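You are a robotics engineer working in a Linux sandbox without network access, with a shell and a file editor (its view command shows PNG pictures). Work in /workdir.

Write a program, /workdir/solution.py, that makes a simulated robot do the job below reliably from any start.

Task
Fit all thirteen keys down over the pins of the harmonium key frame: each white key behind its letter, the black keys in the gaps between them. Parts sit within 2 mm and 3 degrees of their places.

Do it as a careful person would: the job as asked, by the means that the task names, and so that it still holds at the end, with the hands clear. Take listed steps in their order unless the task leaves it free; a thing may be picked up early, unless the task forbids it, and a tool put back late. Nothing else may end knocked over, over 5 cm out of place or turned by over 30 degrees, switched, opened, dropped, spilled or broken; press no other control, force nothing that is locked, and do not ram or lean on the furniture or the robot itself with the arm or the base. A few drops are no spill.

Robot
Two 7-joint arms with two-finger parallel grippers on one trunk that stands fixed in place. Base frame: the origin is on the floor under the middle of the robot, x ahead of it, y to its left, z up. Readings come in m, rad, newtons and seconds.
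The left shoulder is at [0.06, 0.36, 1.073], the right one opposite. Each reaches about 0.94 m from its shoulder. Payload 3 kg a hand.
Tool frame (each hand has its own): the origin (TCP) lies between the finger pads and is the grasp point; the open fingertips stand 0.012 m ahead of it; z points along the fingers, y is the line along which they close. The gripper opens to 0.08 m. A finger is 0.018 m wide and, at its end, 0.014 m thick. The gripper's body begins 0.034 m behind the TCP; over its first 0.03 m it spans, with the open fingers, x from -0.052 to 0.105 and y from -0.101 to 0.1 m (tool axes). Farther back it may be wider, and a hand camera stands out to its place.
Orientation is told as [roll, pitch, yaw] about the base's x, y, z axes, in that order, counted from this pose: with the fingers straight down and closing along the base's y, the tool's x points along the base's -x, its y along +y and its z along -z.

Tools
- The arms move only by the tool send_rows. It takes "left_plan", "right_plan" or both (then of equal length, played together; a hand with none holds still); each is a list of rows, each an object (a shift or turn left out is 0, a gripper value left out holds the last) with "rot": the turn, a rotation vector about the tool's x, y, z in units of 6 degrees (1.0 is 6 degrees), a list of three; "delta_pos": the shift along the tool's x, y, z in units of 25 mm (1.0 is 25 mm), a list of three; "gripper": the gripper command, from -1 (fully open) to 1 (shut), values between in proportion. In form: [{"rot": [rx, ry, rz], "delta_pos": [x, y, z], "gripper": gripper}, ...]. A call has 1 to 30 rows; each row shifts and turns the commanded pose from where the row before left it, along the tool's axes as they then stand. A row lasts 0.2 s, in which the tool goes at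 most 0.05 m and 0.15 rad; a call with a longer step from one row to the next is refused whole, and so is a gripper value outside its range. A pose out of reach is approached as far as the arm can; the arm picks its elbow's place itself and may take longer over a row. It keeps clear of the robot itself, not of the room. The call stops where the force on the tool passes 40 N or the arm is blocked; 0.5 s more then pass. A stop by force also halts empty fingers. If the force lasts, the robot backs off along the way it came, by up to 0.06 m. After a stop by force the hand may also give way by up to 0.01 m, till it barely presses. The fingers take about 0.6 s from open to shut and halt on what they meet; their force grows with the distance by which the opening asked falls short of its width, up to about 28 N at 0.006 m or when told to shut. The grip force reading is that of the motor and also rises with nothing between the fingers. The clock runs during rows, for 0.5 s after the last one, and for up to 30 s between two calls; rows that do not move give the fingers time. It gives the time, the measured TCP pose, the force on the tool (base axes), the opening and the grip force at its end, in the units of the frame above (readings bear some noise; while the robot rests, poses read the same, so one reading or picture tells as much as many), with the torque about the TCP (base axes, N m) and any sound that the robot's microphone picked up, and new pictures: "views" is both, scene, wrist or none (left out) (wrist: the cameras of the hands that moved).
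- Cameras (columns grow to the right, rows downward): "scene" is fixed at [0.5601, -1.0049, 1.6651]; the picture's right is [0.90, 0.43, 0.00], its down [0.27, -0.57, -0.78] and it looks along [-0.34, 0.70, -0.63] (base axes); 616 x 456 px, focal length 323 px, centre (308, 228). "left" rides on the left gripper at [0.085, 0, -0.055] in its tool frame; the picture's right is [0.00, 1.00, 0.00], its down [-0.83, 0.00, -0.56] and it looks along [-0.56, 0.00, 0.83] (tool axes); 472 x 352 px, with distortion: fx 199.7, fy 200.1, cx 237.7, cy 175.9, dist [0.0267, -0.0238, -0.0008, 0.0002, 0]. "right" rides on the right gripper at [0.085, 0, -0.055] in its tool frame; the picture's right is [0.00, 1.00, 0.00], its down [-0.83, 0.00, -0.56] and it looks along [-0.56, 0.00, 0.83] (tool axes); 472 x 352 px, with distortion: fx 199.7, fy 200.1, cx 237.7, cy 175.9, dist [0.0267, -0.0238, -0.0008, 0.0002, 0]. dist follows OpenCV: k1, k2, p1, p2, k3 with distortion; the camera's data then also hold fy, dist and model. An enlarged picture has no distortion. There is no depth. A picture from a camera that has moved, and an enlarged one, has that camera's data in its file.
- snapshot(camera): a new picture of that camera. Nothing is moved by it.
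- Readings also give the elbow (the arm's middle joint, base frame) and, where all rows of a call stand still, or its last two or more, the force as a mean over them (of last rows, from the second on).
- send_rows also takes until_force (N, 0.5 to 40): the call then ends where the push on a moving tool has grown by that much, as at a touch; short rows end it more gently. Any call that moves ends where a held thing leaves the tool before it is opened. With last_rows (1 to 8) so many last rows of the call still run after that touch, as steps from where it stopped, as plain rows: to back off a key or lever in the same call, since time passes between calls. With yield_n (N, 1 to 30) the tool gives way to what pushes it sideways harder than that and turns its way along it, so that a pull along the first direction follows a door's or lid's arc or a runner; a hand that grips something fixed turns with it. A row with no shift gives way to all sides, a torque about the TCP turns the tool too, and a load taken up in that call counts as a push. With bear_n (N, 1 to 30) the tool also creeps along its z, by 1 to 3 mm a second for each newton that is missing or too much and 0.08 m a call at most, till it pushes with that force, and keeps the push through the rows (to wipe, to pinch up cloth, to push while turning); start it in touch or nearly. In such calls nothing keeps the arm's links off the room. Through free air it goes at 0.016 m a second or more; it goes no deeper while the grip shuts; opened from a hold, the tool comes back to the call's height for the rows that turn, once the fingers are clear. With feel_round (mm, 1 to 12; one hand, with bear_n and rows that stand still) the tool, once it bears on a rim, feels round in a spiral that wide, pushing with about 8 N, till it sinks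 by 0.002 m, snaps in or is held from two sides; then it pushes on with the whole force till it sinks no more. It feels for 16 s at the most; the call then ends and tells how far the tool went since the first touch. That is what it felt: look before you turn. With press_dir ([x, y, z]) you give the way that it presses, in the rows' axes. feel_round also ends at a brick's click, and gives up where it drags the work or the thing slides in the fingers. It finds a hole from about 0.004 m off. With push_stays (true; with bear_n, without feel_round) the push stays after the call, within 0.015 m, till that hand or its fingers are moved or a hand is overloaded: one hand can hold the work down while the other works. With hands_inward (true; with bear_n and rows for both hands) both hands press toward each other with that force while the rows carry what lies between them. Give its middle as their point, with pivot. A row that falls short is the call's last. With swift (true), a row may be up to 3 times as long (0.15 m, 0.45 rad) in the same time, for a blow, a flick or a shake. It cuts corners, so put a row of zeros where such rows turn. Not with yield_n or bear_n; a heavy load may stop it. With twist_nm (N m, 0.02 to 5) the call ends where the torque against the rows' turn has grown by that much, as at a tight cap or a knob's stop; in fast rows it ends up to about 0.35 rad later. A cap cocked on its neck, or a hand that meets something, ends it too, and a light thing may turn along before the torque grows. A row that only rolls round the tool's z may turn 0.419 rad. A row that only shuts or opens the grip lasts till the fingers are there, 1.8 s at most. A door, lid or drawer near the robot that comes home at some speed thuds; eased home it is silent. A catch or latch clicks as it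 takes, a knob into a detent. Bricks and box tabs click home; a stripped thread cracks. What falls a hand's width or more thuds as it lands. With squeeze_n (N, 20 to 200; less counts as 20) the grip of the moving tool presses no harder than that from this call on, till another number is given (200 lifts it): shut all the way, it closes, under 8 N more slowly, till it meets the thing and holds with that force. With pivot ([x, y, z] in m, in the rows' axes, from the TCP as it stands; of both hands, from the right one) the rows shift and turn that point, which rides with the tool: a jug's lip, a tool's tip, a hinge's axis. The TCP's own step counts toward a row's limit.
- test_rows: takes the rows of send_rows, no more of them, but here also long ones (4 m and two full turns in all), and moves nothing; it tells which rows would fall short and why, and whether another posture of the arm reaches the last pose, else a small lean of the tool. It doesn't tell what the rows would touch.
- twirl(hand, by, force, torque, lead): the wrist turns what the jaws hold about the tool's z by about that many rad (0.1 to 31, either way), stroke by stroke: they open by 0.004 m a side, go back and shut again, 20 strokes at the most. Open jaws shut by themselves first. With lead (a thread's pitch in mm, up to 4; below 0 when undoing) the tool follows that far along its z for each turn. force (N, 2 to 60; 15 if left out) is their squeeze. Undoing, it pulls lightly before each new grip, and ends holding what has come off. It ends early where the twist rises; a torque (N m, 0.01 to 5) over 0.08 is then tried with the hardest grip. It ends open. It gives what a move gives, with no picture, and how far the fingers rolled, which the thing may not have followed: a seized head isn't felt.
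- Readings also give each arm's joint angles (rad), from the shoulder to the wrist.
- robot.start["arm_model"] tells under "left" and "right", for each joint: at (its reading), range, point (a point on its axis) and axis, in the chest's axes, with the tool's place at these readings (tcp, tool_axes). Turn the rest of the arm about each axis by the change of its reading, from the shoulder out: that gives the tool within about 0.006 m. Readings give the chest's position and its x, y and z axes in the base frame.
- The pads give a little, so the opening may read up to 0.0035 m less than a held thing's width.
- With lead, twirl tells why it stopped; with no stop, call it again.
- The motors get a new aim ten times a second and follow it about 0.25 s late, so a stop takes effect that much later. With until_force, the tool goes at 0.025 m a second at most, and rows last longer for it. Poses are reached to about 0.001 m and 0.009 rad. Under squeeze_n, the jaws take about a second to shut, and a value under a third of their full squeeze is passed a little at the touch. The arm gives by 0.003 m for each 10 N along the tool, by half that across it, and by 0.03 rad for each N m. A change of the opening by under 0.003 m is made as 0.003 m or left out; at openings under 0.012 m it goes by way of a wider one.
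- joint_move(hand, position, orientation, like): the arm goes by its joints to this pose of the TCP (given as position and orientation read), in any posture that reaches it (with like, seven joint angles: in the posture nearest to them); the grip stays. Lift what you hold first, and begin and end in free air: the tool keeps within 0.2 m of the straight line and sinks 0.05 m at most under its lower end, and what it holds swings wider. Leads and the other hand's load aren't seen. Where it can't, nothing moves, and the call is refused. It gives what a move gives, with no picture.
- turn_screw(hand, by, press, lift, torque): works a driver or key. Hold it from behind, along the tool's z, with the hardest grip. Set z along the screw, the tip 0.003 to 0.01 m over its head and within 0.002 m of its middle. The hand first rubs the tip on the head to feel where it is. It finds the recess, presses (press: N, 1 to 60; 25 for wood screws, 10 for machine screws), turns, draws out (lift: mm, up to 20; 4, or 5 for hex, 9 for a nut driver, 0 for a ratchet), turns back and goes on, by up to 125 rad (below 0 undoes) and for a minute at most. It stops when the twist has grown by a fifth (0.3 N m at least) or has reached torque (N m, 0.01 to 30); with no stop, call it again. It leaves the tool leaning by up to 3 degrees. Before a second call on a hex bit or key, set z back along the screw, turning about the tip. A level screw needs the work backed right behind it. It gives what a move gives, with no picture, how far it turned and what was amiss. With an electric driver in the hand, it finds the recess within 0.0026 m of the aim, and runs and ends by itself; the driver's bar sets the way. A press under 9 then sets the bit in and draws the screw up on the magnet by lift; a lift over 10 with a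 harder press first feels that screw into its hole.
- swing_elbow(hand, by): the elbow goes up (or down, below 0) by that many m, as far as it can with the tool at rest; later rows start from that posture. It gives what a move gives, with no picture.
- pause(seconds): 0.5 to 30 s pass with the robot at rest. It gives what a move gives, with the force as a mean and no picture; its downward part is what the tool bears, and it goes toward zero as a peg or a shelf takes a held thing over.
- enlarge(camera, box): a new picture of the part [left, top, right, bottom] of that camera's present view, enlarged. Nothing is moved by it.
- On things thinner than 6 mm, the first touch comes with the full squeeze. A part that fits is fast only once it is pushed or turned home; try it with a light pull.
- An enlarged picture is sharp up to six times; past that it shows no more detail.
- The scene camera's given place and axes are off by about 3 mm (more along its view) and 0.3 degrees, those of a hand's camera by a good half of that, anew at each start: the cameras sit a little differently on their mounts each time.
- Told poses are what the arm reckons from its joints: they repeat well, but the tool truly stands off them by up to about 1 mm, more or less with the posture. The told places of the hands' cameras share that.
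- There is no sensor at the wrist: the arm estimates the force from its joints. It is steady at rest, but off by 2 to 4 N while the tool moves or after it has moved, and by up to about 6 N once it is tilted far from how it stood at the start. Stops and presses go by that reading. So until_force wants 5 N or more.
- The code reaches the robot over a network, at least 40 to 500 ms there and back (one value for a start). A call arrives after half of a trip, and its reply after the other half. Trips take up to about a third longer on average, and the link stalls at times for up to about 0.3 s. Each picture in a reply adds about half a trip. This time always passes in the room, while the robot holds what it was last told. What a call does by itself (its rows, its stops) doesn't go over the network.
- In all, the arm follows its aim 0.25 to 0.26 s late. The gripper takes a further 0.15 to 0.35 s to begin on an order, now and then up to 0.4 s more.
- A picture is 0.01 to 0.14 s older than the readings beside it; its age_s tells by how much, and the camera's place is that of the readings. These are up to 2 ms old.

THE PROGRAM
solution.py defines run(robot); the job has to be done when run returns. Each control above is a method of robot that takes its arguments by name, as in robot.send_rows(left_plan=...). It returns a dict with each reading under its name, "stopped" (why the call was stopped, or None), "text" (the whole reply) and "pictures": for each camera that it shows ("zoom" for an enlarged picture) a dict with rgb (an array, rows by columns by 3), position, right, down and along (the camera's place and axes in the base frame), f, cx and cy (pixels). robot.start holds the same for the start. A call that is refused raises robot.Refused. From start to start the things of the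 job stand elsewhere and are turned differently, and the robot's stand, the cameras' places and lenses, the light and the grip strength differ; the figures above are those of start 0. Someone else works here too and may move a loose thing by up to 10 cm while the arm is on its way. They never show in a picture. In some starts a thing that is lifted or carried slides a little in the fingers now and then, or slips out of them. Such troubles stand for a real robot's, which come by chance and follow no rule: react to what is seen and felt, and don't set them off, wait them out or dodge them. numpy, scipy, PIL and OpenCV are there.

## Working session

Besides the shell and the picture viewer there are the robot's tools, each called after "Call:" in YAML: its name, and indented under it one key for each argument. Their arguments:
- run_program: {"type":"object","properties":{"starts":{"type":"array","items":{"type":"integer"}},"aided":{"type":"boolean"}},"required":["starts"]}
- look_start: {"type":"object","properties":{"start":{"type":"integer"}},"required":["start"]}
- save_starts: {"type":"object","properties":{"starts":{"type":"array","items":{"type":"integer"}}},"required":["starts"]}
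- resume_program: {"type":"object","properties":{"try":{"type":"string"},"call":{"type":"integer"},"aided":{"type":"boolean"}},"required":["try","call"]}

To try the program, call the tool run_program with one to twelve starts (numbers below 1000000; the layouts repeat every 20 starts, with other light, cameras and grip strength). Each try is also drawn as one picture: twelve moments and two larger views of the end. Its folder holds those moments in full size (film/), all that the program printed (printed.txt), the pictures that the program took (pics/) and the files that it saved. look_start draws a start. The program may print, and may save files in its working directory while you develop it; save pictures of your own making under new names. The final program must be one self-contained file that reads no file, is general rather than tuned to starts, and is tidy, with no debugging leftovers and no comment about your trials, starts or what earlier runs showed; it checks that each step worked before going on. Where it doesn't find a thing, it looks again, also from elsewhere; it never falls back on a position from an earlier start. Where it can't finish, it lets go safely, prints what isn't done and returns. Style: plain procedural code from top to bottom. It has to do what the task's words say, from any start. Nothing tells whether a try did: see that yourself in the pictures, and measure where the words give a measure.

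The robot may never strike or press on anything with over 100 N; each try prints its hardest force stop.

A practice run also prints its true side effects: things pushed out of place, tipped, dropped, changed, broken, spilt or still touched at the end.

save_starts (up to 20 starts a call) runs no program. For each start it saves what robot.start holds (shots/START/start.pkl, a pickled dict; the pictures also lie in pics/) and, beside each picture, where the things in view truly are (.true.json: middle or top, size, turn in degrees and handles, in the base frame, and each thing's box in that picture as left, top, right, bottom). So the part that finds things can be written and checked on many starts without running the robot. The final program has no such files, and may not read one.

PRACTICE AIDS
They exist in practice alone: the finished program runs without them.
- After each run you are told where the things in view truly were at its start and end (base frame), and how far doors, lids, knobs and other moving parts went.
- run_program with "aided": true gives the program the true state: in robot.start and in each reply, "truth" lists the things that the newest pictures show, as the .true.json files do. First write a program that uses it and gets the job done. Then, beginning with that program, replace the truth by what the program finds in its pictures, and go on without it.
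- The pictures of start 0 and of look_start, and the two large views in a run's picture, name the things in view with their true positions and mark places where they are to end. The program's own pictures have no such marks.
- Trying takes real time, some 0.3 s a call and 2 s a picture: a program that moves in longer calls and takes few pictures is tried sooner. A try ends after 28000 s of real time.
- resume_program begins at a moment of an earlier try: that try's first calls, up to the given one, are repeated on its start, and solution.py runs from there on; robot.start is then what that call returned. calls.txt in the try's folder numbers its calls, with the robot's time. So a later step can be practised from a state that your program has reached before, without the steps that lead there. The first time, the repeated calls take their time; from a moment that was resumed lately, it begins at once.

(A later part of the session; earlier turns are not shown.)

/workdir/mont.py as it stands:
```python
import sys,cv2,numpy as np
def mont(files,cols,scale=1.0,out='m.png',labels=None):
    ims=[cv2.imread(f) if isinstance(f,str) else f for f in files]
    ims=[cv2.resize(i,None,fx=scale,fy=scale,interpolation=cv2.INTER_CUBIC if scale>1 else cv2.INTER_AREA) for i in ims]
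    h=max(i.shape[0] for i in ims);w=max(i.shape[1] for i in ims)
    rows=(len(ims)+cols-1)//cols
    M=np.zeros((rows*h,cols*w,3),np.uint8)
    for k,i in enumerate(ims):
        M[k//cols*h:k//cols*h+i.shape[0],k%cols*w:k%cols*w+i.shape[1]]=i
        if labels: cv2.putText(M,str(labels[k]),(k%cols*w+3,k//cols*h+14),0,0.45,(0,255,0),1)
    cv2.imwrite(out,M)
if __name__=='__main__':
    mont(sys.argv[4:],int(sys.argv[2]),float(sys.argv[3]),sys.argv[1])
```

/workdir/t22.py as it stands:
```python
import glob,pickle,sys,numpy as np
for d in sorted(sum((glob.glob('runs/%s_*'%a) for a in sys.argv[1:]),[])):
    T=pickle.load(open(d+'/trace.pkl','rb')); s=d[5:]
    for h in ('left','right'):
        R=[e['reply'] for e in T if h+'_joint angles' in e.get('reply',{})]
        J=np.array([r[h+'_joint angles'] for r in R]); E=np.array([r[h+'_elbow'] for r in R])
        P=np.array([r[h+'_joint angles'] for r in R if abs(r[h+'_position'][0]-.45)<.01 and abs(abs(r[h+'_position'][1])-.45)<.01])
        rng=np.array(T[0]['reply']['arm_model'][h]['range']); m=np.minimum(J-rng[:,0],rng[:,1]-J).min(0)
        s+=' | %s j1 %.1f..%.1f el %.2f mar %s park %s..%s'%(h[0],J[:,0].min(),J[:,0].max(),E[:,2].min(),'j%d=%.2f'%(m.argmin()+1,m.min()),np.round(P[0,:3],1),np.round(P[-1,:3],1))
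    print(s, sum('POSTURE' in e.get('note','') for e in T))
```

Call:
run_program:
  starts: [200,201,202,203,204,205,206,207,208,209]

```text
start 200: the program ran to its end; ended at 654 s after 298 calls; force stops 0; side effects: none; picture: runs/020_start200/film.png
truly, at the start (base frame, m): harmonium key frame middle [0.598, -0.044, 0.826], turned -92.0 degrees; white low c key middle [0.626, -0.298, 0.81], turned -90.0 degrees; black key middle [0.713, 0.146, 0.816], turned -92.0 degrees; white d key middle [0.591, -0.456, 0.81], turned -90.0 degrees; black key middle [0.649, -0.251, 0.816], turned -91.0 degrees; white e key middle [0.637, 0.308, 0.81], turned -89.0 degrees; white f key middle [0.697, 0.408, 0.81], turned -77.0 degrees; black key middle [0.645, 0.343, 0.816], turned -90.0 degrees; white g key middle [0.612, 0.106, 0.81], turned -90.0 degrees; black key middle [0.587, -0.394, 0.816], turned -102.0 degrees; white a key middle [0.602, -0.204, 0.81], turned -94.0 degrees; black key middle [0.639, 0.245, 0.816], turned -75.0 degrees; white b key middle [0.627, -0.341, 0.81], turned -90.0 degrees; white high c key middle [0.666, 0.185, 0.81], turned -92.0 degrees; music box lid middle [0.867, -0.005, 0.882], turned to -0.0 degrees (shut 0.0, open 100.0); lighter trigger middle [0.775, -0.352, 0.83], slid to -0.0 (shut 0.0, open 0.003)
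truly, at the end (base frame, m): harmonium key frame middle [0.659, -0.055, 0.826], turned -91.0 degrees; white low c key middle [0.669, 0.028, 0.837], turned -91.0 degrees; black key middle [0.693, 0.018, 0.843], turned -92.0 degrees; white d key middle [0.668, 0.004, 0.837], turned -91.0 degrees; black key middle [0.691, -0.107, 0.843], turned -91.0 degrees; white e key middle [0.668, -0.02, 0.837], turned -92.0 degrees; white f key middle [0.667, -0.043, 0.837], turned -91.0 degrees; black key middle [0.692, -0.051, 0.843], turned -91.0 degrees; white g key middle [0.666, -0.067, 0.837], turned -92.0 degrees; black key middle [0.691, -0.079, 0.843], turned -92.0 degrees; white a key middle [0.667, -0.09, 0.837], turned -91.0 degrees; black key middle [0.693, -0.011, 0.843], turned -91.0 degrees; white b key middle [0.666, -0.113, 0.837], turned -91.0 degrees; white high c key middle [0.665, -0.137, 0.837], turned -91.0 degrees; lighter trigger middle [0.775, -0.352, 0.83], slid to -0.0 (shut 0.0, open 0.003); long gas lighter middle [0.775, -0.384, 0.812], turned -90.0 degrees
truly, parts that move: music box lid turns from 0 (shut) to 100 (open) degrees: -0 at the start, -0 to -0 on the way, -0 at the end; lighter trigger slides from 0 (shut) to 3 (open) mm: -0 at the start, -0 to -0 on the way, -0 at the end; typewriter stop key slides from 0 (shut) to 12 (open) mm: -0 at the start, -0 to -0 on the way, -0 at the end; typewriter comma key slides from 0 (shut) to 12 (open) mm: -0 at the start, -0 to -0 on the way, -0 at the end; typewriter space bar slides from 0 (shut) to 10 (open) mm: -0 at the start, -0 to -0 on the way, -0 at the end; typewriter M key slides from 0 (shut) to 12 (open) mm: -0 at the start, -0 to -0 on the way, -0 at the end; music box crank turns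 from 0 (shut) to 360 (open) degrees: -0 at the start, -0 to -0 on the way, -0 at the end; typewriter C key slides from 0 (shut) to 12 (open) mm: -0 at the start, -0 to -0 on the way, -0 at the end

start 201: the program ran to its end; ended at 617 s after 276 calls; force stops 0; side effects: none; picture: runs/020_start201/film.png
truly, at the start (base frame, m): harmonium key frame middle [0.603, 0.006, 0.826], turned -86.0 degrees; white low c key middle [0.614, -0.243, 0.81], turned -94.0 degrees; black key middle [0.65, 0.199, 0.816], turned -90.0 degrees; white d key middle [0.597, -0.424, 0.81], turned -93.0 degrees; black key middle [0.649, -0.201, 0.816], turned -91.0 degrees; white e key middle [0.675, 0.353, 0.81], turned -94.0 degrees; white f key middle [0.703, 0.444, 0.81], turned -92.0 degrees; black key middle [0.62, 0.404, 0.816], turned -91.0 degrees; white g key middle [0.681, 0.153, 0.81], turned -92.0 degrees; black key middle [0.646, -0.37, 0.816], turned -89.0 degrees; white a key middle [0.628, -0.155, 0.81], turned -92.0 degrees; black key middle [0.644, 0.302, 0.816], turned -89.0 degrees; white b key middle [0.646, -0.301, 0.81], turned -95.0 degrees; white high c key middle [0.614, 0.243, 0.81], turned -91.0 degrees; lighter trigger middle [0.775, -0.302, 0.83], slid to -0.0 (shut 0.0, open 0.003); long gas lighter middle [0.775, -0.334, 0.812], turned -90.0 degrees
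truly, at the end (base frame, m): harmonium key frame middle [0.603, 0.006, 0.826], turned -86.0 degrees; white low c key middle [0.605, 0.089, 0.837], turned -86.0 degrees; black key middle [0.631, 0.082, 0.843], turned -86.0 degrees; white d key middle [0.607, 0.065, 0.837], turned -86.0 degrees; black key middle [0.64, -0.042, 0.843], turned -86.0 degrees; white e key middle [0.608, 0.042, 0.837], turned -86.0 degrees; white f key middle [0.611, 0.018, 0.837], turned -85.0 degrees; black key middle [0.636, 0.012, 0.843], turned -85.0 degrees; white g key middle [0.612, -0.005, 0.837], turned -86.0 degrees; black key middle [0.638, -0.015, 0.843], turned -85.0 degrees; white a key middle [0.614, -0.029, 0.837], turned -85.0 degrees; black key middle [0.633, 0.052, 0.843], turned -86.0 degrees; white b key middle [0.616, -0.052, 0.837], turned -86.0 degrees; white high c key middle [0.618, -0.076, 0.837], turned -86.0 degrees; lighter trigger middle [0.775, -0.302, 0.83], slid to -0.0 (shut 0.0, open 0.003)
truly, parts that move: lighter trigger slides from 0 (shut) to 3 (open) mm: -0 at the start, -0 to -0 on the way, -0 at the end; music box lid turns from 0 (shut) to 100 (open) degrees: -0 at the start, -0 to -0 on the way, -0 at the end; typewriter stop key slides from 0 (shut) to 12 (open) mm: -0 at the start, -0 to -0 on the way, -0 at the end; typewriter comma key slides from 0 (shut) to 12 (open) mm: -0 at the start, -0 to -0 on the way, -0 at the end; typewriter space bar slides from 0 (shut) to 10 (open) mm: -0 at the start, -0 to -0 on the way, -0 at the end; typewriter M key slides from 0 (shut) to 12 (open) mm: -0 at the start, -0 to -0 on the way, -0 at the end; music box crank turns from 0 (shut) to 360 (open) degrees: -0 at the start, -0 to -0 on the way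, -0 at the end; typewriter V key slides from 0 (shut) to 12 (open) mm: -0 at the start, -0 to -0 on the way, -0 at the end

start 202: the program ran to its end; ended at 772 s after 335 calls; force stops 0; side effects: none; picture: runs/020_start202/film.png
truly, at the start (base frame, m): harmonium key frame middle [0.721, -0.149, 0.826], turned -90.0 degrees; white low c key middle [0.693, -0.4, 0.81], turned -86.0 degrees; black key middle [0.75, 0.049, 0.816], turned -90.0 degrees; white d key middle [0.705, -0.554, 0.81], turned -87.0 degrees; black key middle [0.711, -0.343, 0.816], turned -87.0 degrees; white e key middle [0.736, 0.205, 0.81], turned -91.0 degrees; white f key middle [0.697, 0.309, 0.81], turned 84.0 degrees; black key middle [0.818, 0.245, 0.816], turned -88.0 degrees; white g key middle [0.775, 0.009, 0.81], turned -86.0 degrees; black key middle [0.759, -0.493, 0.816], turned -91.0 degrees; white a key middle [0.704, -0.293, 0.81], turned -90.0 degrees; black key middle [0.77, 0.145, 0.816], turned -70.0 degrees; white b key middle [0.73, -0.452, 0.81], turned -87.0 degrees; white high c key middle [0.719, 0.087, 0.81], turned -91.0 degrees
truly, at the end (base frame, m): harmonium key frame middle [0.721, -0.149, 0.826], turned -90.0 degrees; white low c key middle [0.729, -0.066, 0.837], turned -90.0 degrees; black key middle [0.754, -0.076, 0.843], turned -90.0 degrees; white d key middle [0.729, -0.09, 0.837], turned -90.0 degrees; black key middle [0.754, -0.2, 0.843], turned -90.0 degrees; white e key middle [0.728, -0.113, 0.837], turned -90.0 degrees; white f key middle [0.729, -0.137, 0.837], turned -90.0 degrees; black key middle [0.754, -0.145, 0.843], turned -90.0 degrees; white g key middle [0.729, -0.16, 0.837], turned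 -90.0 degrees; black key middle [0.754, -0.172, 0.843], turned -90.0 degrees; white a key middle [0.728, -0.184, 0.837], turned -90.0 degrees; black key middle [0.754, -0.104, 0.843], turned -90.0 degrees; white b key middle [0.728, -0.207, 0.837], turned -90.0 degrees; white high c key middle [0.728, -0.231, 0.837], turned -90.0 degrees
truly, parts that move: music box lid turns from 0 (shut) to 100 (open) degrees: -0 at the start, -0 to -0 on the way, -0 at the end; lighter trigger slides from 0 (shut) to 3 (open) mm: -0 at the start, -0 to -0 on the way, -0 at the end; typewriter stop key slides from 0 (shut) to 12 (open) mm: -0 at the start, -0 to -0 on the way, -0 at the end; typewriter comma key slides from 0 (shut) to 12 (open) mm: -0 at the start, -0 to -0 on the way, -0 at the end; typewriter space bar slides from 0 (shut) to 10 (open) mm: -0 at the start, -0 to -0 on the way, -0 at the end; typewriter M key slides from 0 (shut) to 12 (open) mm: -0 at the start, -0 to -0 on the way, -0 at the end; music box crank turns from 0 (shut) to 360 (open) degrees: -0 at the start, -0 to -0 on the way, -0 at the end; typewriter V key slides from 0 (shut) to 12 (open) mm: -0 at the start, -0 to -0 on the way, -0 at the end

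start 203: the program ran to its end; ended at 530 s after 259 calls; force stops 0; side effects: none; picture: runs/020_start203/film.png
truly, at the start (base frame, m): harmonium key frame middle [0.686, 0.054, 0.826], turned -87.0 degrees; white low c key middle [0.663, -0.188, 0.81], turned -89.0 degrees; black key middle [0.701, 0.249, 0.816], turned -90.0 degrees; white d key middle [0.667, -0.345, 0.81], turned -95.0 degrees; black key middle [0.677, -0.138, 0.816], turned -90.0 degrees; white e key middle [0.757, 0.392, 0.81], turned -97.0 degrees; white f key middle [0.664, 0.499, 0.81], turned -99.0 degrees; black key middle [0.635, 0.448, 0.816], turned -93.0 degrees; white g key middle [0.643, 0.209, 0.81], turned -93.0 degrees; black key middle [0.698, -0.301, 0.816], turned -90.0 degrees; white a key middle [0.667, -0.104, 0.81], turned -90.0 degrees; black key middle [0.75, 0.337, 0.816], turned -89.0 degrees; white b key middle [0.656, -0.254, 0.81], turned -91.0 degrees; white high c key middle [0.719, 0.29, 0.81], turned -87.0 degrees; lighter trigger middle [0.825, -0.252, 0.83], slid to -0.0 (shut 0.0, open 0.003); long gas lighter middle [0.825, -0.284, 0.812], turned -90.0 degrees
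truly, at the end (base frame, m): harmonium key frame middle [0.686, 0.054, 0.826], turned -87.0 degrees; white low c key middle [0.689, 0.137, 0.837], turned -87.0 degrees; black key middle [0.715, 0.129, 0.843], turned -87.0 degrees; white d key middle [0.691, 0.113, 0.837], turned -87.0 degrees; black key middle [0.722, 0.005, 0.843], turned -87.0 degrees; white e key middle [0.692, 0.09, 0.837], turned -87.0 degrees; white f key middle [0.694, 0.066, 0.837], turned -86.0 degrees; black key middle [0.719, 0.06, 0.843], turned -87.0 degrees; white g key middle [0.694, 0.043, 0.837], turned -87.0 degrees; black key middle [0.721, 0.032, 0.843], turned -86.0 degrees; white a key middle [0.696, 0.019, 0.837], turned -87.0 degrees; black key middle [0.716, 0.1, 0.843], turned -87.0 degrees; white b key middle [0.698, -0.004, 0.837], turned -86.0 degrees; white high c key middle [0.699, -0.027, 0.837], turned -87.0 degrees
truly, parts that move: lighter trigger slides from 0 (shut) to 3 (open) mm: -0 at the start, -0 to -0 on the way, -0 at the end; music box lid turns from 0 (shut) to 100 (open) degrees: -0 at the start, -0 to -0 on the way, -0 at the end; typewriter stop key slides from 0 (shut) to 12 (open) mm: -0 at the start, -0 to -0 on the way, -0 at the end; typewriter comma key slides from 0 (shut) to 12 (open) mm: -0 at the start, -0 to -0 on the way, -0 at the end; typewriter space bar slides from 0 (shut) to 10 (open) mm: -0 at the start, -0 to -0 on the way, -0 at the end; typewriter M key slides from 0 (shut) to 12 (open) mm: -0 at the start, -0 to -0 on the way, -0 at the end; music box crank turns from 0 (shut) to 360 (open) degrees: -0 at the start, -0 to -0 on the way, -0 at the end; typewriter V key slides from 0 (shut) to 12 (open) mm: -0 at the start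, -0 to -0 on the way, -0 at the end

start 204: the program ran to its end; ended at 577 s after 258 calls; force stops 0; side effects: none; picture: runs/020_start204/film.png
truly, at the start (base frame, m): harmonium key frame middle [0.655, 0.007, 0.826], turned -88.0 degrees; white low c key middle [0.697, -0.248, 0.81], turned -85.0 degrees; black key middle [0.78, 0.199, 0.816], turned -84.0 degrees; white d key middle [0.654, -0.398, 0.81], turned -98.0 degrees; black key middle [0.669, -0.203, 0.816], turned -87.0 degrees; white e key middle [0.675, 0.345, 0.81], turned -81.0 degrees; white f key middle [0.78, 0.469, 0.81], turned -117.0 degrees; black key middle [0.695, 0.393, 0.816], turned -90.0 degrees; white g key middle [0.707, 0.153, 0.81], turned -90.0 degrees; black key middle [0.698, -0.351, 0.816], turned -90.0 degrees; white a key middle [0.692, -0.148, 0.81], turned -93.0 degrees; black key middle [0.675, 0.282, 0.816], turned -92.0 degrees; white b key middle [0.657, -0.31, 0.81], turned -85.0 degrees; white high c key middle [0.695, 0.244, 0.81], turned -91.0 degrees; music box lid middle [0.917, 0.045, 0.882], turned to -0.0 degrees (shut 0.0, open 100.0); typewriter stop key middle [0.932, 0.308, 0.848], slid to -0.0 (shut 0.0, open 0.012)
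truly, at the end (base frame, m): harmonium key frame middle [0.655, 0.007, 0.826], turned -88.0 degrees; white low c key middle [0.661, 0.09, 0.837], turned -88.0 degrees; black key middle [0.687, 0.053, 0.843], turned -88.0 degrees; white d key middle [0.661, 0.067, 0.837], turned -88.0 degrees; black key middle [0.691, -0.042, 0.843], turned -88.0 degrees; white e key middle [0.663, 0.043, 0.837], turned -88.0 degrees; white f key middle [0.663, 0.02, 0.837], turned -88.0 degrees; black key middle [0.688, 0.012, 0.843], turned -88.0 degrees; white g key middle [0.664, -0.004, 0.837], turned -88.0 degrees; black key middle [0.69, -0.015, 0.843], turned -88.0 degrees; white a key middle [0.665, -0.027, 0.837], turned -88.0 degrees; black key middle [0.686, 0.082, 0.843], turned -88.0 degrees; white b key middle [0.665, -0.051, 0.837], turned -88.0 degrees; white high c key middle [0.667, -0.075, 0.837], turned -88.0 degrees
truly, parts that move: music box lid turns from 0 (shut) to 100 (open) degrees: -0 at the start, -0 to -0 on the way, -0 at the end; typewriter stop key slides from 0 (shut) to 12 (open) mm: -0 at the start, -0 to -0 on the way, -0 at the end; lighter trigger slides from 0 (shut) to 3 (open) mm: -0 at the start, -0 to -0 on the way, -0 at the end; typewriter comma key slides from 0 (shut) to 12 (open) mm: -0 at the start, -0 to -0 on the way, -0 at the end; typewriter space bar slides from 0 (shut) to 10 (open) mm: -0 at the start, -0 to -0 on the way, -0 at the end; typewriter M key slides from 0 (shut) to 12 (open) mm: -0 at the start, -0 to -0 on the way, -0 at the end; music box crank turns from 0 (shut) to 360 (open) degrees: -0 at the start, -0 to -0 on the way, -0 at the end; typewriter C key slides from 0 (shut) to 12 (open) mm: -0 at the start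, -0 to -0 on the way, -0 at the end

start 205: the program ran to its end; ended at 640 s after 300 calls; force stops 0; side effects: none; picture: runs/020_start205/film.png
truly, at the start (base frame, m): harmonium key frame middle [0.708, -0.09, 0.826], turned -92.0 degrees; white low c key middle [0.735, -0.357, 0.81], turned -91.0 degrees; black key middle [0.803, 0.099, 0.816], turned -87.0 degrees; white d key middle [0.724, -0.513, 0.81], turned -88.0 degrees; black key middle [0.74, -0.294, 0.816], turned -91.0 degrees; white e key middle [0.688, 0.251, 0.81], turned -93.0 degrees; white f key middle [0.748, 0.367, 0.81], turned -107.0 degrees; black key middle [0.745, 0.294, 0.816], turned -90.0 degrees; white g key middle [0.726, 0.051, 0.81], turned -90.0 degrees; black key middle [0.756, -0.455, 0.816], turned -74.0 degrees; white a key middle [0.716, -0.252, 0.81], turned -93.0 degrees; black key middle [0.769, 0.192, 0.816], turned -91.0 degrees; white b key middle [0.719, -0.398, 0.81], turned -90.0 degrees; white high c key middle [0.704, 0.138, 0.81], turned -90.0 degrees
truly, at the end (base frame, m): harmonium key frame middle [0.708, -0.09, 0.826], turned -92.0 degrees; white low c key middle [0.719, -0.008, 0.837], turned -92.0 degrees; black key middle [0.744, -0.017, 0.843], turned -92.0 degrees; white d key middle [0.718, -0.031, 0.837], turned -92.0 degrees; black key middle [0.74, -0.141, 0.843], turned -92.0 degrees; white e key middle [0.717, -0.055, 0.837], turned -92.0 degrees; white f key middle [0.717, -0.078, 0.837], turned -92.0 degrees; black key middle [0.742, -0.087, 0.843], turned -92.0 degrees; white g key middle [0.716, -0.102, 0.837], turned -92.0 degrees; black key middle [0.741, -0.115, 0.843], turned -91.0 degrees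; white a key middle [0.715, -0.126, 0.837], turned -92.0 degrees; black key middle [0.743, -0.047, 0.843], turned -92.0 degrees; white b key middle [0.715, -0.149, 0.837], turned -92.0 degrees; white high c key middle [0.714, -0.172, 0.837], turned -92.0 degrees
truly, parts that move: music box lid turns from 0 (shut) to 100 (open) degrees: -0 at the start, -0 to -0 on the way, -0 at the end; lighter trigger slides from 0 (shut) to 3 (open) mm: -0 at the start, -0 to -0 on the way, -0 at the end; typewriter stop key slides from 0 (shut) to 12 (open) mm: -0 at the start, -0 to -0 on the way, -0 at the end; typewriter comma key slides from 0 (shut) to 12 (open) mm: -0 at the start, -0 to -0 on the way, -0 at the end; typewriter space bar slides from 0 (shut) to 10 (open) mm: -0 at the start, -0 to -0 on the way, -0 at the end; typewriter M key slides from 0 (shut) to 12 (open) mm: -0 at the start, -0 to -0 on the way, -0 at the end; music box crank turns from 0 (shut) to 360 (open) degrees: -0 at the start, -0 to -0 on the way, -0 at the end; typewriter C key slides from 0 (shut) to 12 (open) mm: -0 at the start, -0 to -0 on the way, -0 at the end

start 206: the program ran to its end; ended at 700 s after 279 calls; force stops 0; side effects: none; picture: runs/020_start206/film.png
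truly, at the start (base frame, m): harmonium key frame middle [0.637, -0.052, 0.826], turned -90.0 degrees; white low c key middle [0.608, -0.29, 0.81], turned -87.0 degrees; black key middle [0.667, 0.154, 0.816], turned -90.0 degrees; white d key middle [0.619, -0.462, 0.81], turned -89.0 degrees; black key middle [0.647, -0.245, 0.816], turned -86.0 degrees; white e key middle [0.657, 0.282, 0.81], turned -91.0 degrees; white f key middle [0.647, 0.391, 0.81], turned -96.0 degrees; black key middle [0.675, 0.331, 0.816], turned -80.0 degrees; white g key middle [0.648, 0.099, 0.81], turned -85.0 degrees; black key middle [0.673, -0.418, 0.816], turned -96.0 degrees; white a key middle [0.638, -0.196, 0.81], turned -91.0 degrees; black key middle [0.634, 0.235, 0.816], turned -88.0 degrees; white b key middle [0.639, -0.356, 0.81], turned -86.0 degrees; white high c key middle [0.632, 0.195, 0.81], turned -88.0 degrees; music box lid middle [0.867, -0.005, 0.882], turned to -0.0 degrees (shut 0.0, open 100.0); typewriter stop key middle [0.882, 0.258, 0.848], slid to -0.0 (shut 0.0, open 0.012)
truly, at the end (base frame, m): harmonium key frame middle [0.638, -0.052, 0.826], turned -90.0 degrees; white low c key middle [0.646, 0.03, 0.837], turned -90.0 degrees; black key middle [0.67, 0.022, 0.843], turned -90.0 degrees; white d key middle [0.645, 0.007, 0.837], turned -90.0 degrees; black key middle [0.671, -0.103, 0.843], turned -90.0 degrees; white e key middle [0.646, -0.017, 0.837], turned -90.0 degrees; white f key middle [0.646, -0.04, 0.837], turned -90.0 degrees; black key middle [0.671, -0.048, 0.843], turned -89.0 degrees; white g key middle [0.645, -0.063, 0.837], turned -90.0 degrees; black key middle [0.671, -0.075, 0.843], turned -90.0 degrees; white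 a key middle [0.646, -0.087, 0.837], turned -90.0 degrees; black key middle [0.671, -0.007, 0.843], turned -90.0 degrees; white b key middle [0.646, -0.111, 0.837], turned -90.0 degrees; white high c key middle [0.647, -0.134, 0.837], turned -90.0 degrees; lighter trigger middle [0.775, -0.352, 0.83], slid to -0.0 (shut 0.0, open 0.003); long gas lighter middle [0.775, -0.384, 0.812], turned -90.0 degrees
truly, parts that move: music box lid turns from 0 (shut) to 100 (open) degrees: -0 at the start, -0 to -0 on the way, -0 at the end; typewriter stop key slides from 0 (shut) to 12 (open) mm: -0 at the start, -0 to -0 on the way, -0 at the end; lighter trigger slides from 0 (shut) to 3 (open) mm: -0 at the start, -0 to -0 on the way, -0 at the end; typewriter comma key slides from 0 (shut) to 12 (open) mm: -0 at the start, -0 to -0 on the way, -0 at the end; typewriter space bar slides from 0 (shut) to 10 (open) mm: -0 at the start, -0 to -0 on the way, -0 at the end; typewriter M key slides from 0 (shut) to 12 (open) mm: -0 at the start, -0 to -0 on the way, -0 at the end; music box crank turns from 0 (shut) to 360 (open) degrees: -0 at the start, -0 to -0 on the way, -0 at the end; typewriter V key slides from 0 (shut) to 12 (open) mm: -0 at the start, -0 to -0 on the way, -0 at the end

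start 207: the program ran to its end; ended at 628 s after 266 calls; force stops 0; side effects: none; picture: runs/020_start207/film.png
truly, at the start (base frame, m): harmonium key frame middle [0.627, -0.007, 0.826], turned -87.0 degrees; white low c key middle [0.615, -0.237, 0.81], turned -92.0 degrees; black key middle [0.702, 0.196, 0.816], turned -94.0 degrees; white d key middle [0.626, -0.412, 0.81], turned 106.0 degrees; black key middle [0.649, -0.201, 0.816], turned -91.0 degrees; white e key middle [0.608, 0.343, 0.81], turned -97.0 degrees; white f key middle [0.697, 0.471, 0.81], turned -103.0 degrees; black key middle [0.713, 0.406, 0.816], turned -88.0 degrees; white g key middle [0.618, 0.151, 0.81], turned -93.0 degrees; black key middle [0.648, -0.351, 0.816], turned -90.0 degrees; white a key middle [0.625, -0.159, 0.81], turned -90.0 degrees; black key middle [0.646, 0.297, 0.816], turned -90.0 degrees; white b key middle [0.62, -0.31, 0.81], turned -89.0 degrees; white high c key middle [0.624, 0.26, 0.81], turned -90.0 degrees; lighter trigger middle [0.775, -0.302, 0.83], slid to -0.0 (shut 0.0, open 0.003); long gas lighter middle [0.775, -0.334, 0.812], turned -90.0 degrees
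truly, at the end (base frame, m): harmonium key frame middle [0.627, -0.007, 0.826], turned -87.0 degrees; white low c key middle [0.63, 0.076, 0.837], turned -87.0 degrees; black key middle [0.656, 0.068, 0.843], turned -87.0 degrees; white d key middle [0.632, 0.053, 0.837], turned -87.0 degrees; black key middle [0.663, -0.056, 0.843], turned -87.0 degrees; white e key middle [0.633, 0.029, 0.837], turned -87.0 degrees; white f key middle [0.635, 0.005, 0.837], turned -86.0 degrees; black key middle [0.66, -0.001, 0.843], turned -87.0 degrees; white g key middle [0.636, -0.018, 0.837], turned -86.0 degrees; black key middle [0.661, -0.028, 0.843], turned -87.0 degrees; white a key middle [0.637, -0.042, 0.837], turned -87.0 degrees; black key middle [0.658, 0.04, 0.843], turned -87.0 degrees; white b key middle [0.639, -0.065, 0.837], turned -87.0 degrees; white high c key middle [0.64, -0.089, 0.837], turned -87.0 degrees; lighter trigger middle [0.775, -0.302, 0.83], slid to -0.0 (shut 0.0, open 0.003)
truly, parts that move: lighter trigger slides from 0 (shut) to 3 (open) mm: -0 at the start, -0 to -0 on the way, -0 at the end; music box lid turns from 0 (shut) to 100 (open) degrees: -0 at the start, -0 to -0 on the way, -0 at the end; typewriter stop key slides from 0 (shut) to 12 (open) mm: -0 at the start, -0 to -0 on the way, -0 at the end; typewriter space bar slides from 0 (shut) to 10 (open) mm: -0 at the start, -0 to -0 on the way, -0 at the end; typewriter M key slides from 0 (shut) to 12 (open) mm: -0 at the start, -0 to -0 on the way, -0 at the end; typewriter C key slides from 0 (shut) to 12 (open) mm: -0 at the start, -0 to -0 on the way, -0 at the end; music box crank turns from 0 (shut) to 360 (open) degrees: -0 at the start, -0 to -0 on the way, -0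 at the end; typewriter comma key slides from 0 (shut) to 12 (open) mm: -0 at the start, -0 to -0 on the way, -0 at the end

start 208: the program ran to its end; ended at 651 s after 296 calls; force stops 0; side effects: none; picture: runs/020_start208/film.png
truly, at the start (base frame, m): harmonium key frame middle [0.639, -0.06, 0.826], turned 93.0 degrees; white low c key middle [0.581, -0.312, 0.81], turned -89.0 degrees; black key middle [0.623, 0.138, 0.816], turned -90.0 degrees; white d key middle [0.638, -0.444, 0.81], turned -93.0 degrees; black key middle [0.605, -0.264, 0.816], turned -88.0 degrees; white e key middle [0.597, 0.295, 0.81], turned -86.0 degrees; white f key middle [0.697, 0.422, 0.81], turned -103.0 degrees; black key middle [0.657, 0.343, 0.816], turned -95.0 degrees; white g key middle [0.612, 0.102, 0.81], turned -89.0 degrees; black key middle [0.673, -0.4, 0.816], turned -88.0 degrees; white a key middle [0.63, -0.207, 0.81], turned -92.0 degrees; black key middle [0.648, 0.235, 0.816], turned -93.0 degrees; white b key middle [0.633, -0.363, 0.81], turned -91.0 degrees; white high c key middle [0.663, 0.195, 0.81], turned -89.0 degrees; lighter trigger middle [0.775, -0.352, 0.83], slid to -0.0 (shut 0.0, open 0.003); long gas lighter middle [0.775, -0.384, 0.812], turned -90.0 degrees
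truly, at the end (base frame, m): harmonium key frame middle [0.639, -0.059, 0.826], turned 93.0 degrees; white low c key middle [0.636, -0.142, 0.837], turned 93.0 degrees; black key middle [0.603, -0.011, 0.843], turned 94.0 degrees; white d key middle [0.635, -0.118, 0.837], turned 93.0 degrees; black key middle [0.611, -0.134, 0.843], turned 93.0 degrees; white e key middle [0.633, -0.095, 0.837], turned 94.0 degrees; white f key middle [0.632, -0.071, 0.837], turned 94.0 degrees; black key middle [0.606, -0.065, 0.843], turned 93.0 degrees; white g key middle [0.631, -0.048, 0.837], turned 94.0 degrees; black key middle [0.609, -0.105, 0.843], turned 93.0 degrees; white a key middle [0.629, -0.024, 0.837], turned 93.0 degrees; black key middle [0.605, -0.038, 0.843], turned 93.0 degrees; white b key middle [0.628, -0.001, 0.837], turned 93.0 degrees; white high c key middle [0.626, 0.022, 0.837], turned 93.0 degrees; lighter trigger middle [0.775, -0.352, 0.83], slid to -0.0 (shut 0.0, open 0.003); long gas lighter middle [0.775, -0.384, 0.812], turned -90.0 degrees
truly, parts that move: lighter trigger slides from 0 (shut) to 3 (open) mm: -0 at the start, -0 to -0 on the way, -0 at the end; music box lid turns from 0 (shut) to 100 (open) degrees: -0 at the start, -0 to -0 on the way, -0 at the end; typewriter stop key slides from 0 (shut) to 12 (open) mm: -0 at the start, -0 to -0 on the way, -0 at the end; typewriter space bar slides from 0 (shut) to 10 (open) mm: -0 at the start, -0 to -0 on the way, -0 at the end; typewriter M key slides from 0 (shut) to 12 (open) mm: -0 at the start, -0 to -0 on the way, -0 at the end; music box crank turns from 0 (shut) to 360 (open) degrees: -0 at the start, -0 to -0 on the way, -0 at the end; typewriter C key slides from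 0 (shut) to 12 (open) mm: -0 at the start, -0 to -0 on the way, -0 at the end; typewriter N key slides from 0 (shut) to 12 (open) mm: -0 at the start, -0 to -0 on the way, -0 at the end

start 209: the program ran to its end; ended at 585 s after 264 calls; force stops 0; side effects: none; picture: runs/020_start209/film.png
truly, at the start (base frame, m): harmonium key frame middle [0.622, -0.103, 0.826], turned -97.0 degrees; white low c key middle [0.612, -0.347, 0.81], turned -96.0 degrees; black key middle [0.617, 0.11, 0.816], turned -97.0 degrees; white d key middle [0.613, -0.492, 0.81], turned -94.0 degrees; black key middle [0.649, -0.301, 0.816], turned -91.0 degrees; white e key middle [0.615, 0.244, 0.81], turned -83.0 degrees; white f key middle [0.675, 0.374, 0.81], turned -78.0 degrees; black key middle [0.675, 0.314, 0.816], turned -97.0 degrees; white g key middle [0.638, 0.052, 0.81], turned -86.0 degrees; black key middle [0.648, -0.451, 0.816], turned -90.0 degrees; white a key middle [0.593, -0.265, 0.81], turned -91.0 degrees; black key middle [0.646, 0.197, 0.816], turned -90.0 degrees; white b key middle [0.585, -0.411, 0.81], turned -86.0 degrees; white high c key middle [0.716, 0.165, 0.81], turned -90.0 degrees; lighter trigger middle [0.775, -0.402, 0.83], slid to -0.0 (shut 0.0, open 0.003); long gas lighter middle [0.775, -0.434, 0.812], turned -90.0 degrees
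truly, at the end (base frame, m): harmonium key frame middle [0.572, -0.09, 0.826], turned -96.0 degrees; white low c key middle [0.59, -0.009, 0.837], turned -96.0 degrees; black key middle [0.613, -0.021, 0.843], turned -97.0 degrees; white d key middle [0.587, -0.032, 0.837], turned -96.0 degrees; black key middle [0.6, -0.144, 0.843], turned -97.0 degrees; white e key middle [0.584, -0.055, 0.837], turned -97.0 degrees; white f key middle [0.581, -0.079, 0.837], turned -97.0 degrees; black key middle [0.606, -0.09, 0.843], turned -97.0 degrees; white g key middle [0.579, -0.103, 0.837], turned -96.0 degrees; black key middle [0.602, -0.117, 0.843], turned -97.0 degrees; white a key middle [0.576, -0.126, 0.837], turned -96.0 degrees; black key middle [0.61, -0.049, 0.843], turned -96.0 degrees; white b key middle [0.573, -0.149, 0.837], turned -96.0 degrees; white high c key middle [0.57, -0.172, 0.837], turned -97.0 degrees; lighter trigger middle [0.775, -0.402, 0.83], slid to -0.0 (shut 0.0, open 0.003); long gas lighter middle [0.775, -0.434, 0.812], turned -90.0 degrees
truly, parts that move: lighter trigger slides from 0 (shut) to 3 (open) mm: -0 at the start, -0 to -0 on the way, -0 at the end; music box lid turns from 0 (shut) to 100 (open) degrees: -0 at the start, -0 to -0 on the way, -0 at the end; typewriter stop key slides from 0 (shut) to 12 (open) mm: -0 at the start, -0 to -0 on the way, -0 at the end; typewriter space bar slides from 0 (shut) to 10 (open) mm: -0 at the start, -0 to -0 on the way, -0 at the end; typewriter M key slides from 0 (shut) to 12 (open) mm: -0 at the start, -0 to -0 on the way, -0 at the end; music box crank turns from 0 (shut) to 360 (open) degrees: -0 at the start, -0 to -0 on the way, -0 at the end; typewriter C key slides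 from 0 (shut) to 12 (open) mm: -0 at the start, -0 to -0 on the way, -0 at the end; typewriter B key slides from 0 (shut) to 12 (open) mm: -0 at the start, -0 to -0 on the way, -0 at the end
```

```bash
cd /workdir && cp -r src src_020 && N=30 python3 summ.py 020 | cut -c1-140; python3 t22.py 020
```

```text
== 020_start200 15 steps All thirteen keys are fitted.
  STEP A A right None q 0 t 41.6
      short right row 6 (right hand): the held thing left the tool; the comma [ 0.4 0.2 0.6 2.7 1. -0.1] [-1.3, -1.9, 1.9]
  SLIPPED OUT [ 0.589 -0.205 0.9 ]
    frame right [-3.2 -7. 0.8 -0. -0. 16. ] 0.05 0.31
    fallen A 0.83
  spotted A [ 0.601 -0.235 0.811] 4 roll 90 pitch -1 fails 0
  STEP high C high C left None q 0 t 61.6
    plan x 62 gap 0.5 margin 8
  STEP G G right None q 0 t 154.7
    held sharp [-0.7 0.1 4.4 -0.1 0.1 0.9] [0.77, 0.95] 0.0119
  STEP A None right [ 0.66  -0.307] q 1 t 372.9
    held [ 0.7 -0.1 -0.7 0. -15.7 0. ] [0.83, 0.69] 0.0194
  STEP A A right None q 1 t 397.7
    held [ 0.6 -0.2 -0.2 0. 8.1 -0. ] [0.56, 0.56] 0.0122
  STEP black A# right None q 0 t 469.8
    held sharp [ 0.1 0.1 3.8 -0.3 -12.3 0.7] [0.8, 0.97] 0.0099
== 020_start201 14 steps All thirteen keys are fitted.
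  STEP B B right None q 0 t 98.8
    held [ 1.4 -0.1 -0.9 0. 33.9 -0. ] [0.35, 0.21] 0.0112
  BAD GRIP 0.0112
  spotted B [ 0.591 -0.297 0.811] -4 roll 0 pitch 0 fails 0
  STEP G G left None q 0 t 64.4
    plan x 66 gap 1.9 margin 4
  STEP black A# right None q 0 t 409.0
    held sharp [ 0.3 0.1 3.5 1.5 -10.5 -3.7] [1.0, 1.0] 0.0099
  STEP black D# left None q 0 t 449.4
    held sharp [ 0.1 0.2 2.8 -0.9 -9.4 -0.4] [0.98, 0.98] 0.01
== 020_start202 19 steps All thirteen keys are fitted.
  STEP high C high C right None q 0 t 154.3
  DRAG [0. 0.016 0. ]
      short right row 15 (right hand): F changed by as mu [-0.1 -0.7 -4.1 -4. 2.8 -0.2] [-1.7, -1.1, 1.5]
      short right row 3 (right hand): F changed by as muc [ 0. -0.8 -4. -4. 2.8 -0.2] [-0.8, -1.3, 0.6]
      short right None [-0.7 0.2 8.7 -1. -1. -0. ] [0.0, -2.1, -0.5]
    fallen high C 0.95
  spotted high C [0.721 0.1 0.81 ] 1 roll -1 pitch 0 fails 1
  STEP F None left [0.722 0.001] q 0 t 220.5
  STEP E None left [0.721 0.001] q 0 t 301.5
      short left row 2 (left hand): the held thing left the tool; the comman [ 0.2 0.6 -0. 0. -0.1 -3. ] [1.1, -2.7, -0.8]
      short left row 7 (left hand): F changed by as much [ 0.2 -0.3 -7.8 0. -0.1 -3. ] [-2.1, -0.2, 0.7]
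      short left row 4 (left hand): F changed by as much [-0.1 -0.2 -8.1 0. -0.1 -3. ] [-0.7, -2.3, -0.4]
  STEP E E right None q 0 t 340.2
    confirm E [ 0.9 9.7 -0.8 0.1 0.7 -47.9] 0.32 -0.8
    fallen E 0.83
  spotted E [0.723 0.01 0.81 ] -7 roll 1 pitch 0 fails 1
  STEP black A# right None q 0 t 533.2
    held [-1.4 -0. -0.7 0. 18. 0. ] [0.74, 0.76] 0.0106
  STEP black None left [0.681 0.091] q 0 t 429.5
  STEP black None left [0.661 0.121] q 0 t 667.1
== 020_start203 13 steps All thirteen keys are fitted.
  STEP A A right None q 0 t 36.6
    plan x 82 gap -0.1 margin 8
== 020_start204 13 steps All thirteen keys are fitted.
== 020_start205 15 steps All thirteen keys are fitted.
  STEP G G right None q 0 t 133.9
  DRAG [-0. 0.024 0. ]
      short right row 15 (right hand): F changed by as mu [-0.2 0.9 -4.4 2. -2.8 -2.9] [-0.1, -0.1, 0.8]
      short right row 3 (right hand): F changed by as muc [-0.1 0.9 -4.6 2. -2.8 -2.9] [-0.3, -0.4, 0.3]
      short right None [0. 0.3 7.5 0. 0. 0. ] [1.8, -0.1, -0.4]
  spotted G [0.728 0.074 0.811] -3 roll 0 pitch 0 fails 0
  STEP F F left None q 0 t 184.9
  BAD GRIP 0.0
  spotted F [0.727 0.423 0.811] -13 roll 0 pitch 0 fails 0
  STEP black F# left None q 0 t 588.0
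      short left row 6 (left hand): F changed by as much [-0.3 -1. -4.5 2.6 1.2 -0.8] [-1.4, -0.4, 0.0]
    held [ 2.6 -0. -0.5 0. -79.6 0. ] [0.57, 0.8] 0.0107
  CAUGHT
    held sharp [ -0.2 -0.1 0.7 0.2 -84.7 -1.9] [0.87, 0.99] 0.0107
    held [-1.5 -0.1 0.4 0. 3.3 0. ] [0.68, 0.68] 0.0107
== 020_start206 14 steps All thirteen keys are fitted.
  STEP A A right None q 0 t 46.9
    plan x 82 gap 1.4 margin 4
  STEP high C high C left None q 0 t 285.6
    plan x 90 gap 0.9 margin 4
  STEP black A# right None q 0 t 376.6
      short right row 4 (right hand): F changed by as muc [-0.8 -0.3 -6.5 1.2 -2. 2.9] [-0.1, 1.7, -0.2]
  STEP black G# right None q 0 t 475.0
    held [ 0.4 -0. -0.3 -0. -15.5 0. ] [0.81, 0.79] 0.0105
  STEP black D# left None q 0 t 520.7
      short left row 4 (left hand): the held thing left the tool; the comman [-0.7 0.2 3.6 1.5 0.5 2.2] [-0.3, 1.6, -2.5]
  SLIPPED OUT [0.617 0.234 0.907]
  spotted black [0.62 0.233 0.816] 2 roll 0 pitch 0 fails 0
== 020_start207 13 steps All thirteen keys are fitted.
  STEP high C high C left None q 0 t 263.8
    plan x 90 gap -0.3 margin 8
  STEP low C low C right None q 0 t 357.3
    plan x 82 gap -0.4 margin 8
      short right row 12 (right hand): F changed by as mu [-0.2 0.7 -2. -0. -0.9 0.6] [-0.3, 2.1, 1.9]
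  STEP black D# left None q 0 t 452.5
    held [-0.3 -0.1 0.7 0. -2.7 -0. ] [0.68, 0.62] 0.0105
== 020_start208 14 steps All thirteen keys are fitted.
  STEP G None left [0.638 0.286] q 0 t 223.5
  STEP A A right None q 0 t 147.2
      short left None [ 1.8 -2.6 -2.9 -3. 0. -3. ] [-0.8, 0.7, 1.0]
  STEP B B right None q 0 t 336.5
    plan x 82 gap -0.4 margin 8
== 020_start209 13 steps All thirteen keys are fitted.
  STEP A A right None q 0 t 48.1
    frame right [-9.7 -6.2 -0.4 -0.4 -0. 2.8] 0.06 0.27
    frame right [ 4.1 7.3 5.1 -0.2 0. 13.7] 0.08 0.2
020_start200 | l j1 -0.1..0.7 el 1.17 mar j4=0.50 park [-0.  -0.5 -0.2]..[ 0.3 -0.5 -0.5] | r j1 -0.1..0.6 el 1.23 mar j4=0.50 park [-0.1 -0.5 -0.2]..[ 0.2 -0.5 -0.4] 0
020_start201 | l j1 -0.0..1.0 el 1.26 mar j4=0.51 park [ 0.1 -0.5 -0.3]..[ 0.1 -0.5 -0.3] | r j1 -0.1..0.7 el 1.25 mar j4=0.51 park [-0.1 -0.5 -0.1]..[-0.1 -0.5 -0.1] 0
020_start202 | l j1 -0.5..0.5 el 1.20 mar j4=0.50 park [-0.3 -0.5  0.1]..[-0.3 -0.5  0. ] | r j1 -0.3..0.6 el 1.11 mar j4=0.44 park [-0.1 -0.5 -0.2]..[-0.3 -0.5  0. ] 0
020_start203 | l j1 -0.1..0.8 el 1.20 mar j4=0.50 park [-0.  -0.5 -0.2]..[-0.  -0.5 -0.2] | r j1 -0.1..0.7 el 1.15 mar j4=0.50 park [-0.1 -0.5 -0.2]..[-0.1 -0.5 -0.2] 0
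020_start204 | l j1 -0.2..0.7 el 1.20 mar j4=0.50 park [-0.  -0.5 -0.2]..[ 0.3 -0.5 -0.5] | r j1 -0.1..0.8 el 1.22 mar j4=0.49 park [-0.1 -0.5 -0.1]..[-0.1 -0.5 -0.1] 0
020_start205 | l j1 0.0..0.7 el 1.11 mar j4=0.49 park [ 0.2 -0.5 -0.4]..[ 0.3 -0.5 -0.5] | r j1 -0.2..0.6 el 1.13 mar j4=0.50 park [-0.2 -0.5 -0. ]..[ 0.2 -0.5 -0.4] 0
020_start206 | l j1 -0.1..0.7 el 1.19 mar j4=0.51 park [ 0.  -0.5 -0.2]..[ 0.2 -0.5 -0.4] | r j1 -0.1..0.8 el 1.26 mar j4=0.50 park [-0.1 -0.5 -0.1]..[-0.1 -0.5 -0.1] 0
020_start207 | l j1 -0.1..0.9 el 1.23 mar j4=0.51 park [ 0.1 -0.5 -0.3]..[ 0.1 -0.5 -0.3] | r j1 -0.1..0.8 el 1.25 mar j7=0.05 park [-0.1 -0.5 -0.1]..[ 0.1 -0.5 -0.3] 0
020_start208 | l j1 -0.9..0.3 el 1.17 mar j4=0.51 park [-0.4 -0.5  0.2]..[-0.4 -0.5  0.1] | r j1 -1.1..0.3 el 1.23 mar j4=0.51 park [-0.1 -0.5 -0.1]..[-0.5 -0.5  0.2] 0
020_start209 | l j1 0.3..1.1 el 1.21 mar j4=0.52 park [ 0.4 -0.5 -0.6]..[ 0.7 -0.7 -0.8] | r j1 -0.1..0.7 el 1.31 mar j4=0.44 park [-0.1 -0.5 -0.1]..[-0.1 -0.5 -0.1] 0
```

```bash
cd /workdir && python3 tr.py 020_start200 "STEP A A" 8 12 | grep -v spotted | cut -c1-120; cp v/a.png v/b.png; python3 tr.py 020_start209 "STEP A A" 8 18 | grep -v spotted | cut -c1-120
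```

```text
28    t 51.4 [0.5538, 0.1875, 1.051] 0.08 []
31    t 55.9 [0.5535, 0.3175, 1.051] 0.08 []
34 STEP A A right None q 0 t 41.6
35    t 61.6 [0.4504, 0.45, 1.0723] 0.08 []
36    t 66.0 [0.5886, -0.206, 0.8869] 0.0206 []
37     confirm A [0.6 0.1 0.4 0.  7.8 1.4] 0.87 1.4
38     plan x 82 gap 8.4 margin 8
39    t 67.8 [0.5895, -0.2048, 0.8805] 0.0206 []
40    t 71.0 [0.5892, -0.2048, 0.8254] 0.0206 []
41    t 73.0 [0.5892, -0.2048, 0.8254] 0.0122 []
42     held  [ 0.2 -0.2  0.7  0.  -7.5  0. ] [0.95, 0.95] 0.0122
43    t 75.0 [0.5889, -0.2051, 0.9] 0.0 []
44       short right stopped in row 6 (right hand): the held thing left the tool; the comma [ 0.4  0.2  0.6  2.7  1.  -0
26    t 48.1 [0.4494, -0.4505, 1.0736] 0.0801 []
27    t 52.0 [0.5771, 0.126, 1.05] 0.0801 []
31    t 57.0 [0.5773, 0.2576, 1.0505] 0.0801 []
34 STEP A A right None q 0 t 48.1
35    t 62.9 [0.4509, 0.4499, 1.0747] 0.0801 []
36    t 67.0 [0.5793, -0.2686, 0.885] 0.0208 []
37     confirm A [-0.3  0.8  0.8  0.   3.1 -1.3] 1.0 1.4
38     plan x 66 gap 5.3 margin 8
39    t 69.1 [0.5646, -0.2678, 0.8798] 0.0208 []
40    t 72.5 [0.5645, -0.2676, 0.8245] 0.0208 []
41    t 74.6 [0.5645, -0.2676, 0.8246] 0.0122 []
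42     held  [-0.5 -0.1  0.9  0.  -7.1 -0. ] [1.0, 1.0] 0.0122
43    t 77.0 [0.5643, -0.2677, 0.8995] 0.0122 []
44     held  [ 0.1 -0.  -0.1  0.   0.5 -0. ] [0.99, 0.99] 0.0122
45    t 80.3 [0.5968, -0.1368, 0.8956] 0.0122 []
48     held sharp [ 0.2  0.2 -0.5  0.  -0.6 -1.6] [0.97, 0.97] 0.0122
50     frame right [-9.7 -6.2 -0.4 -0.4 -0.   2.8] 0.06 0.27
51    t 85.3 [0.5362, -0.0914, 1.0729] 0.0122 []
```

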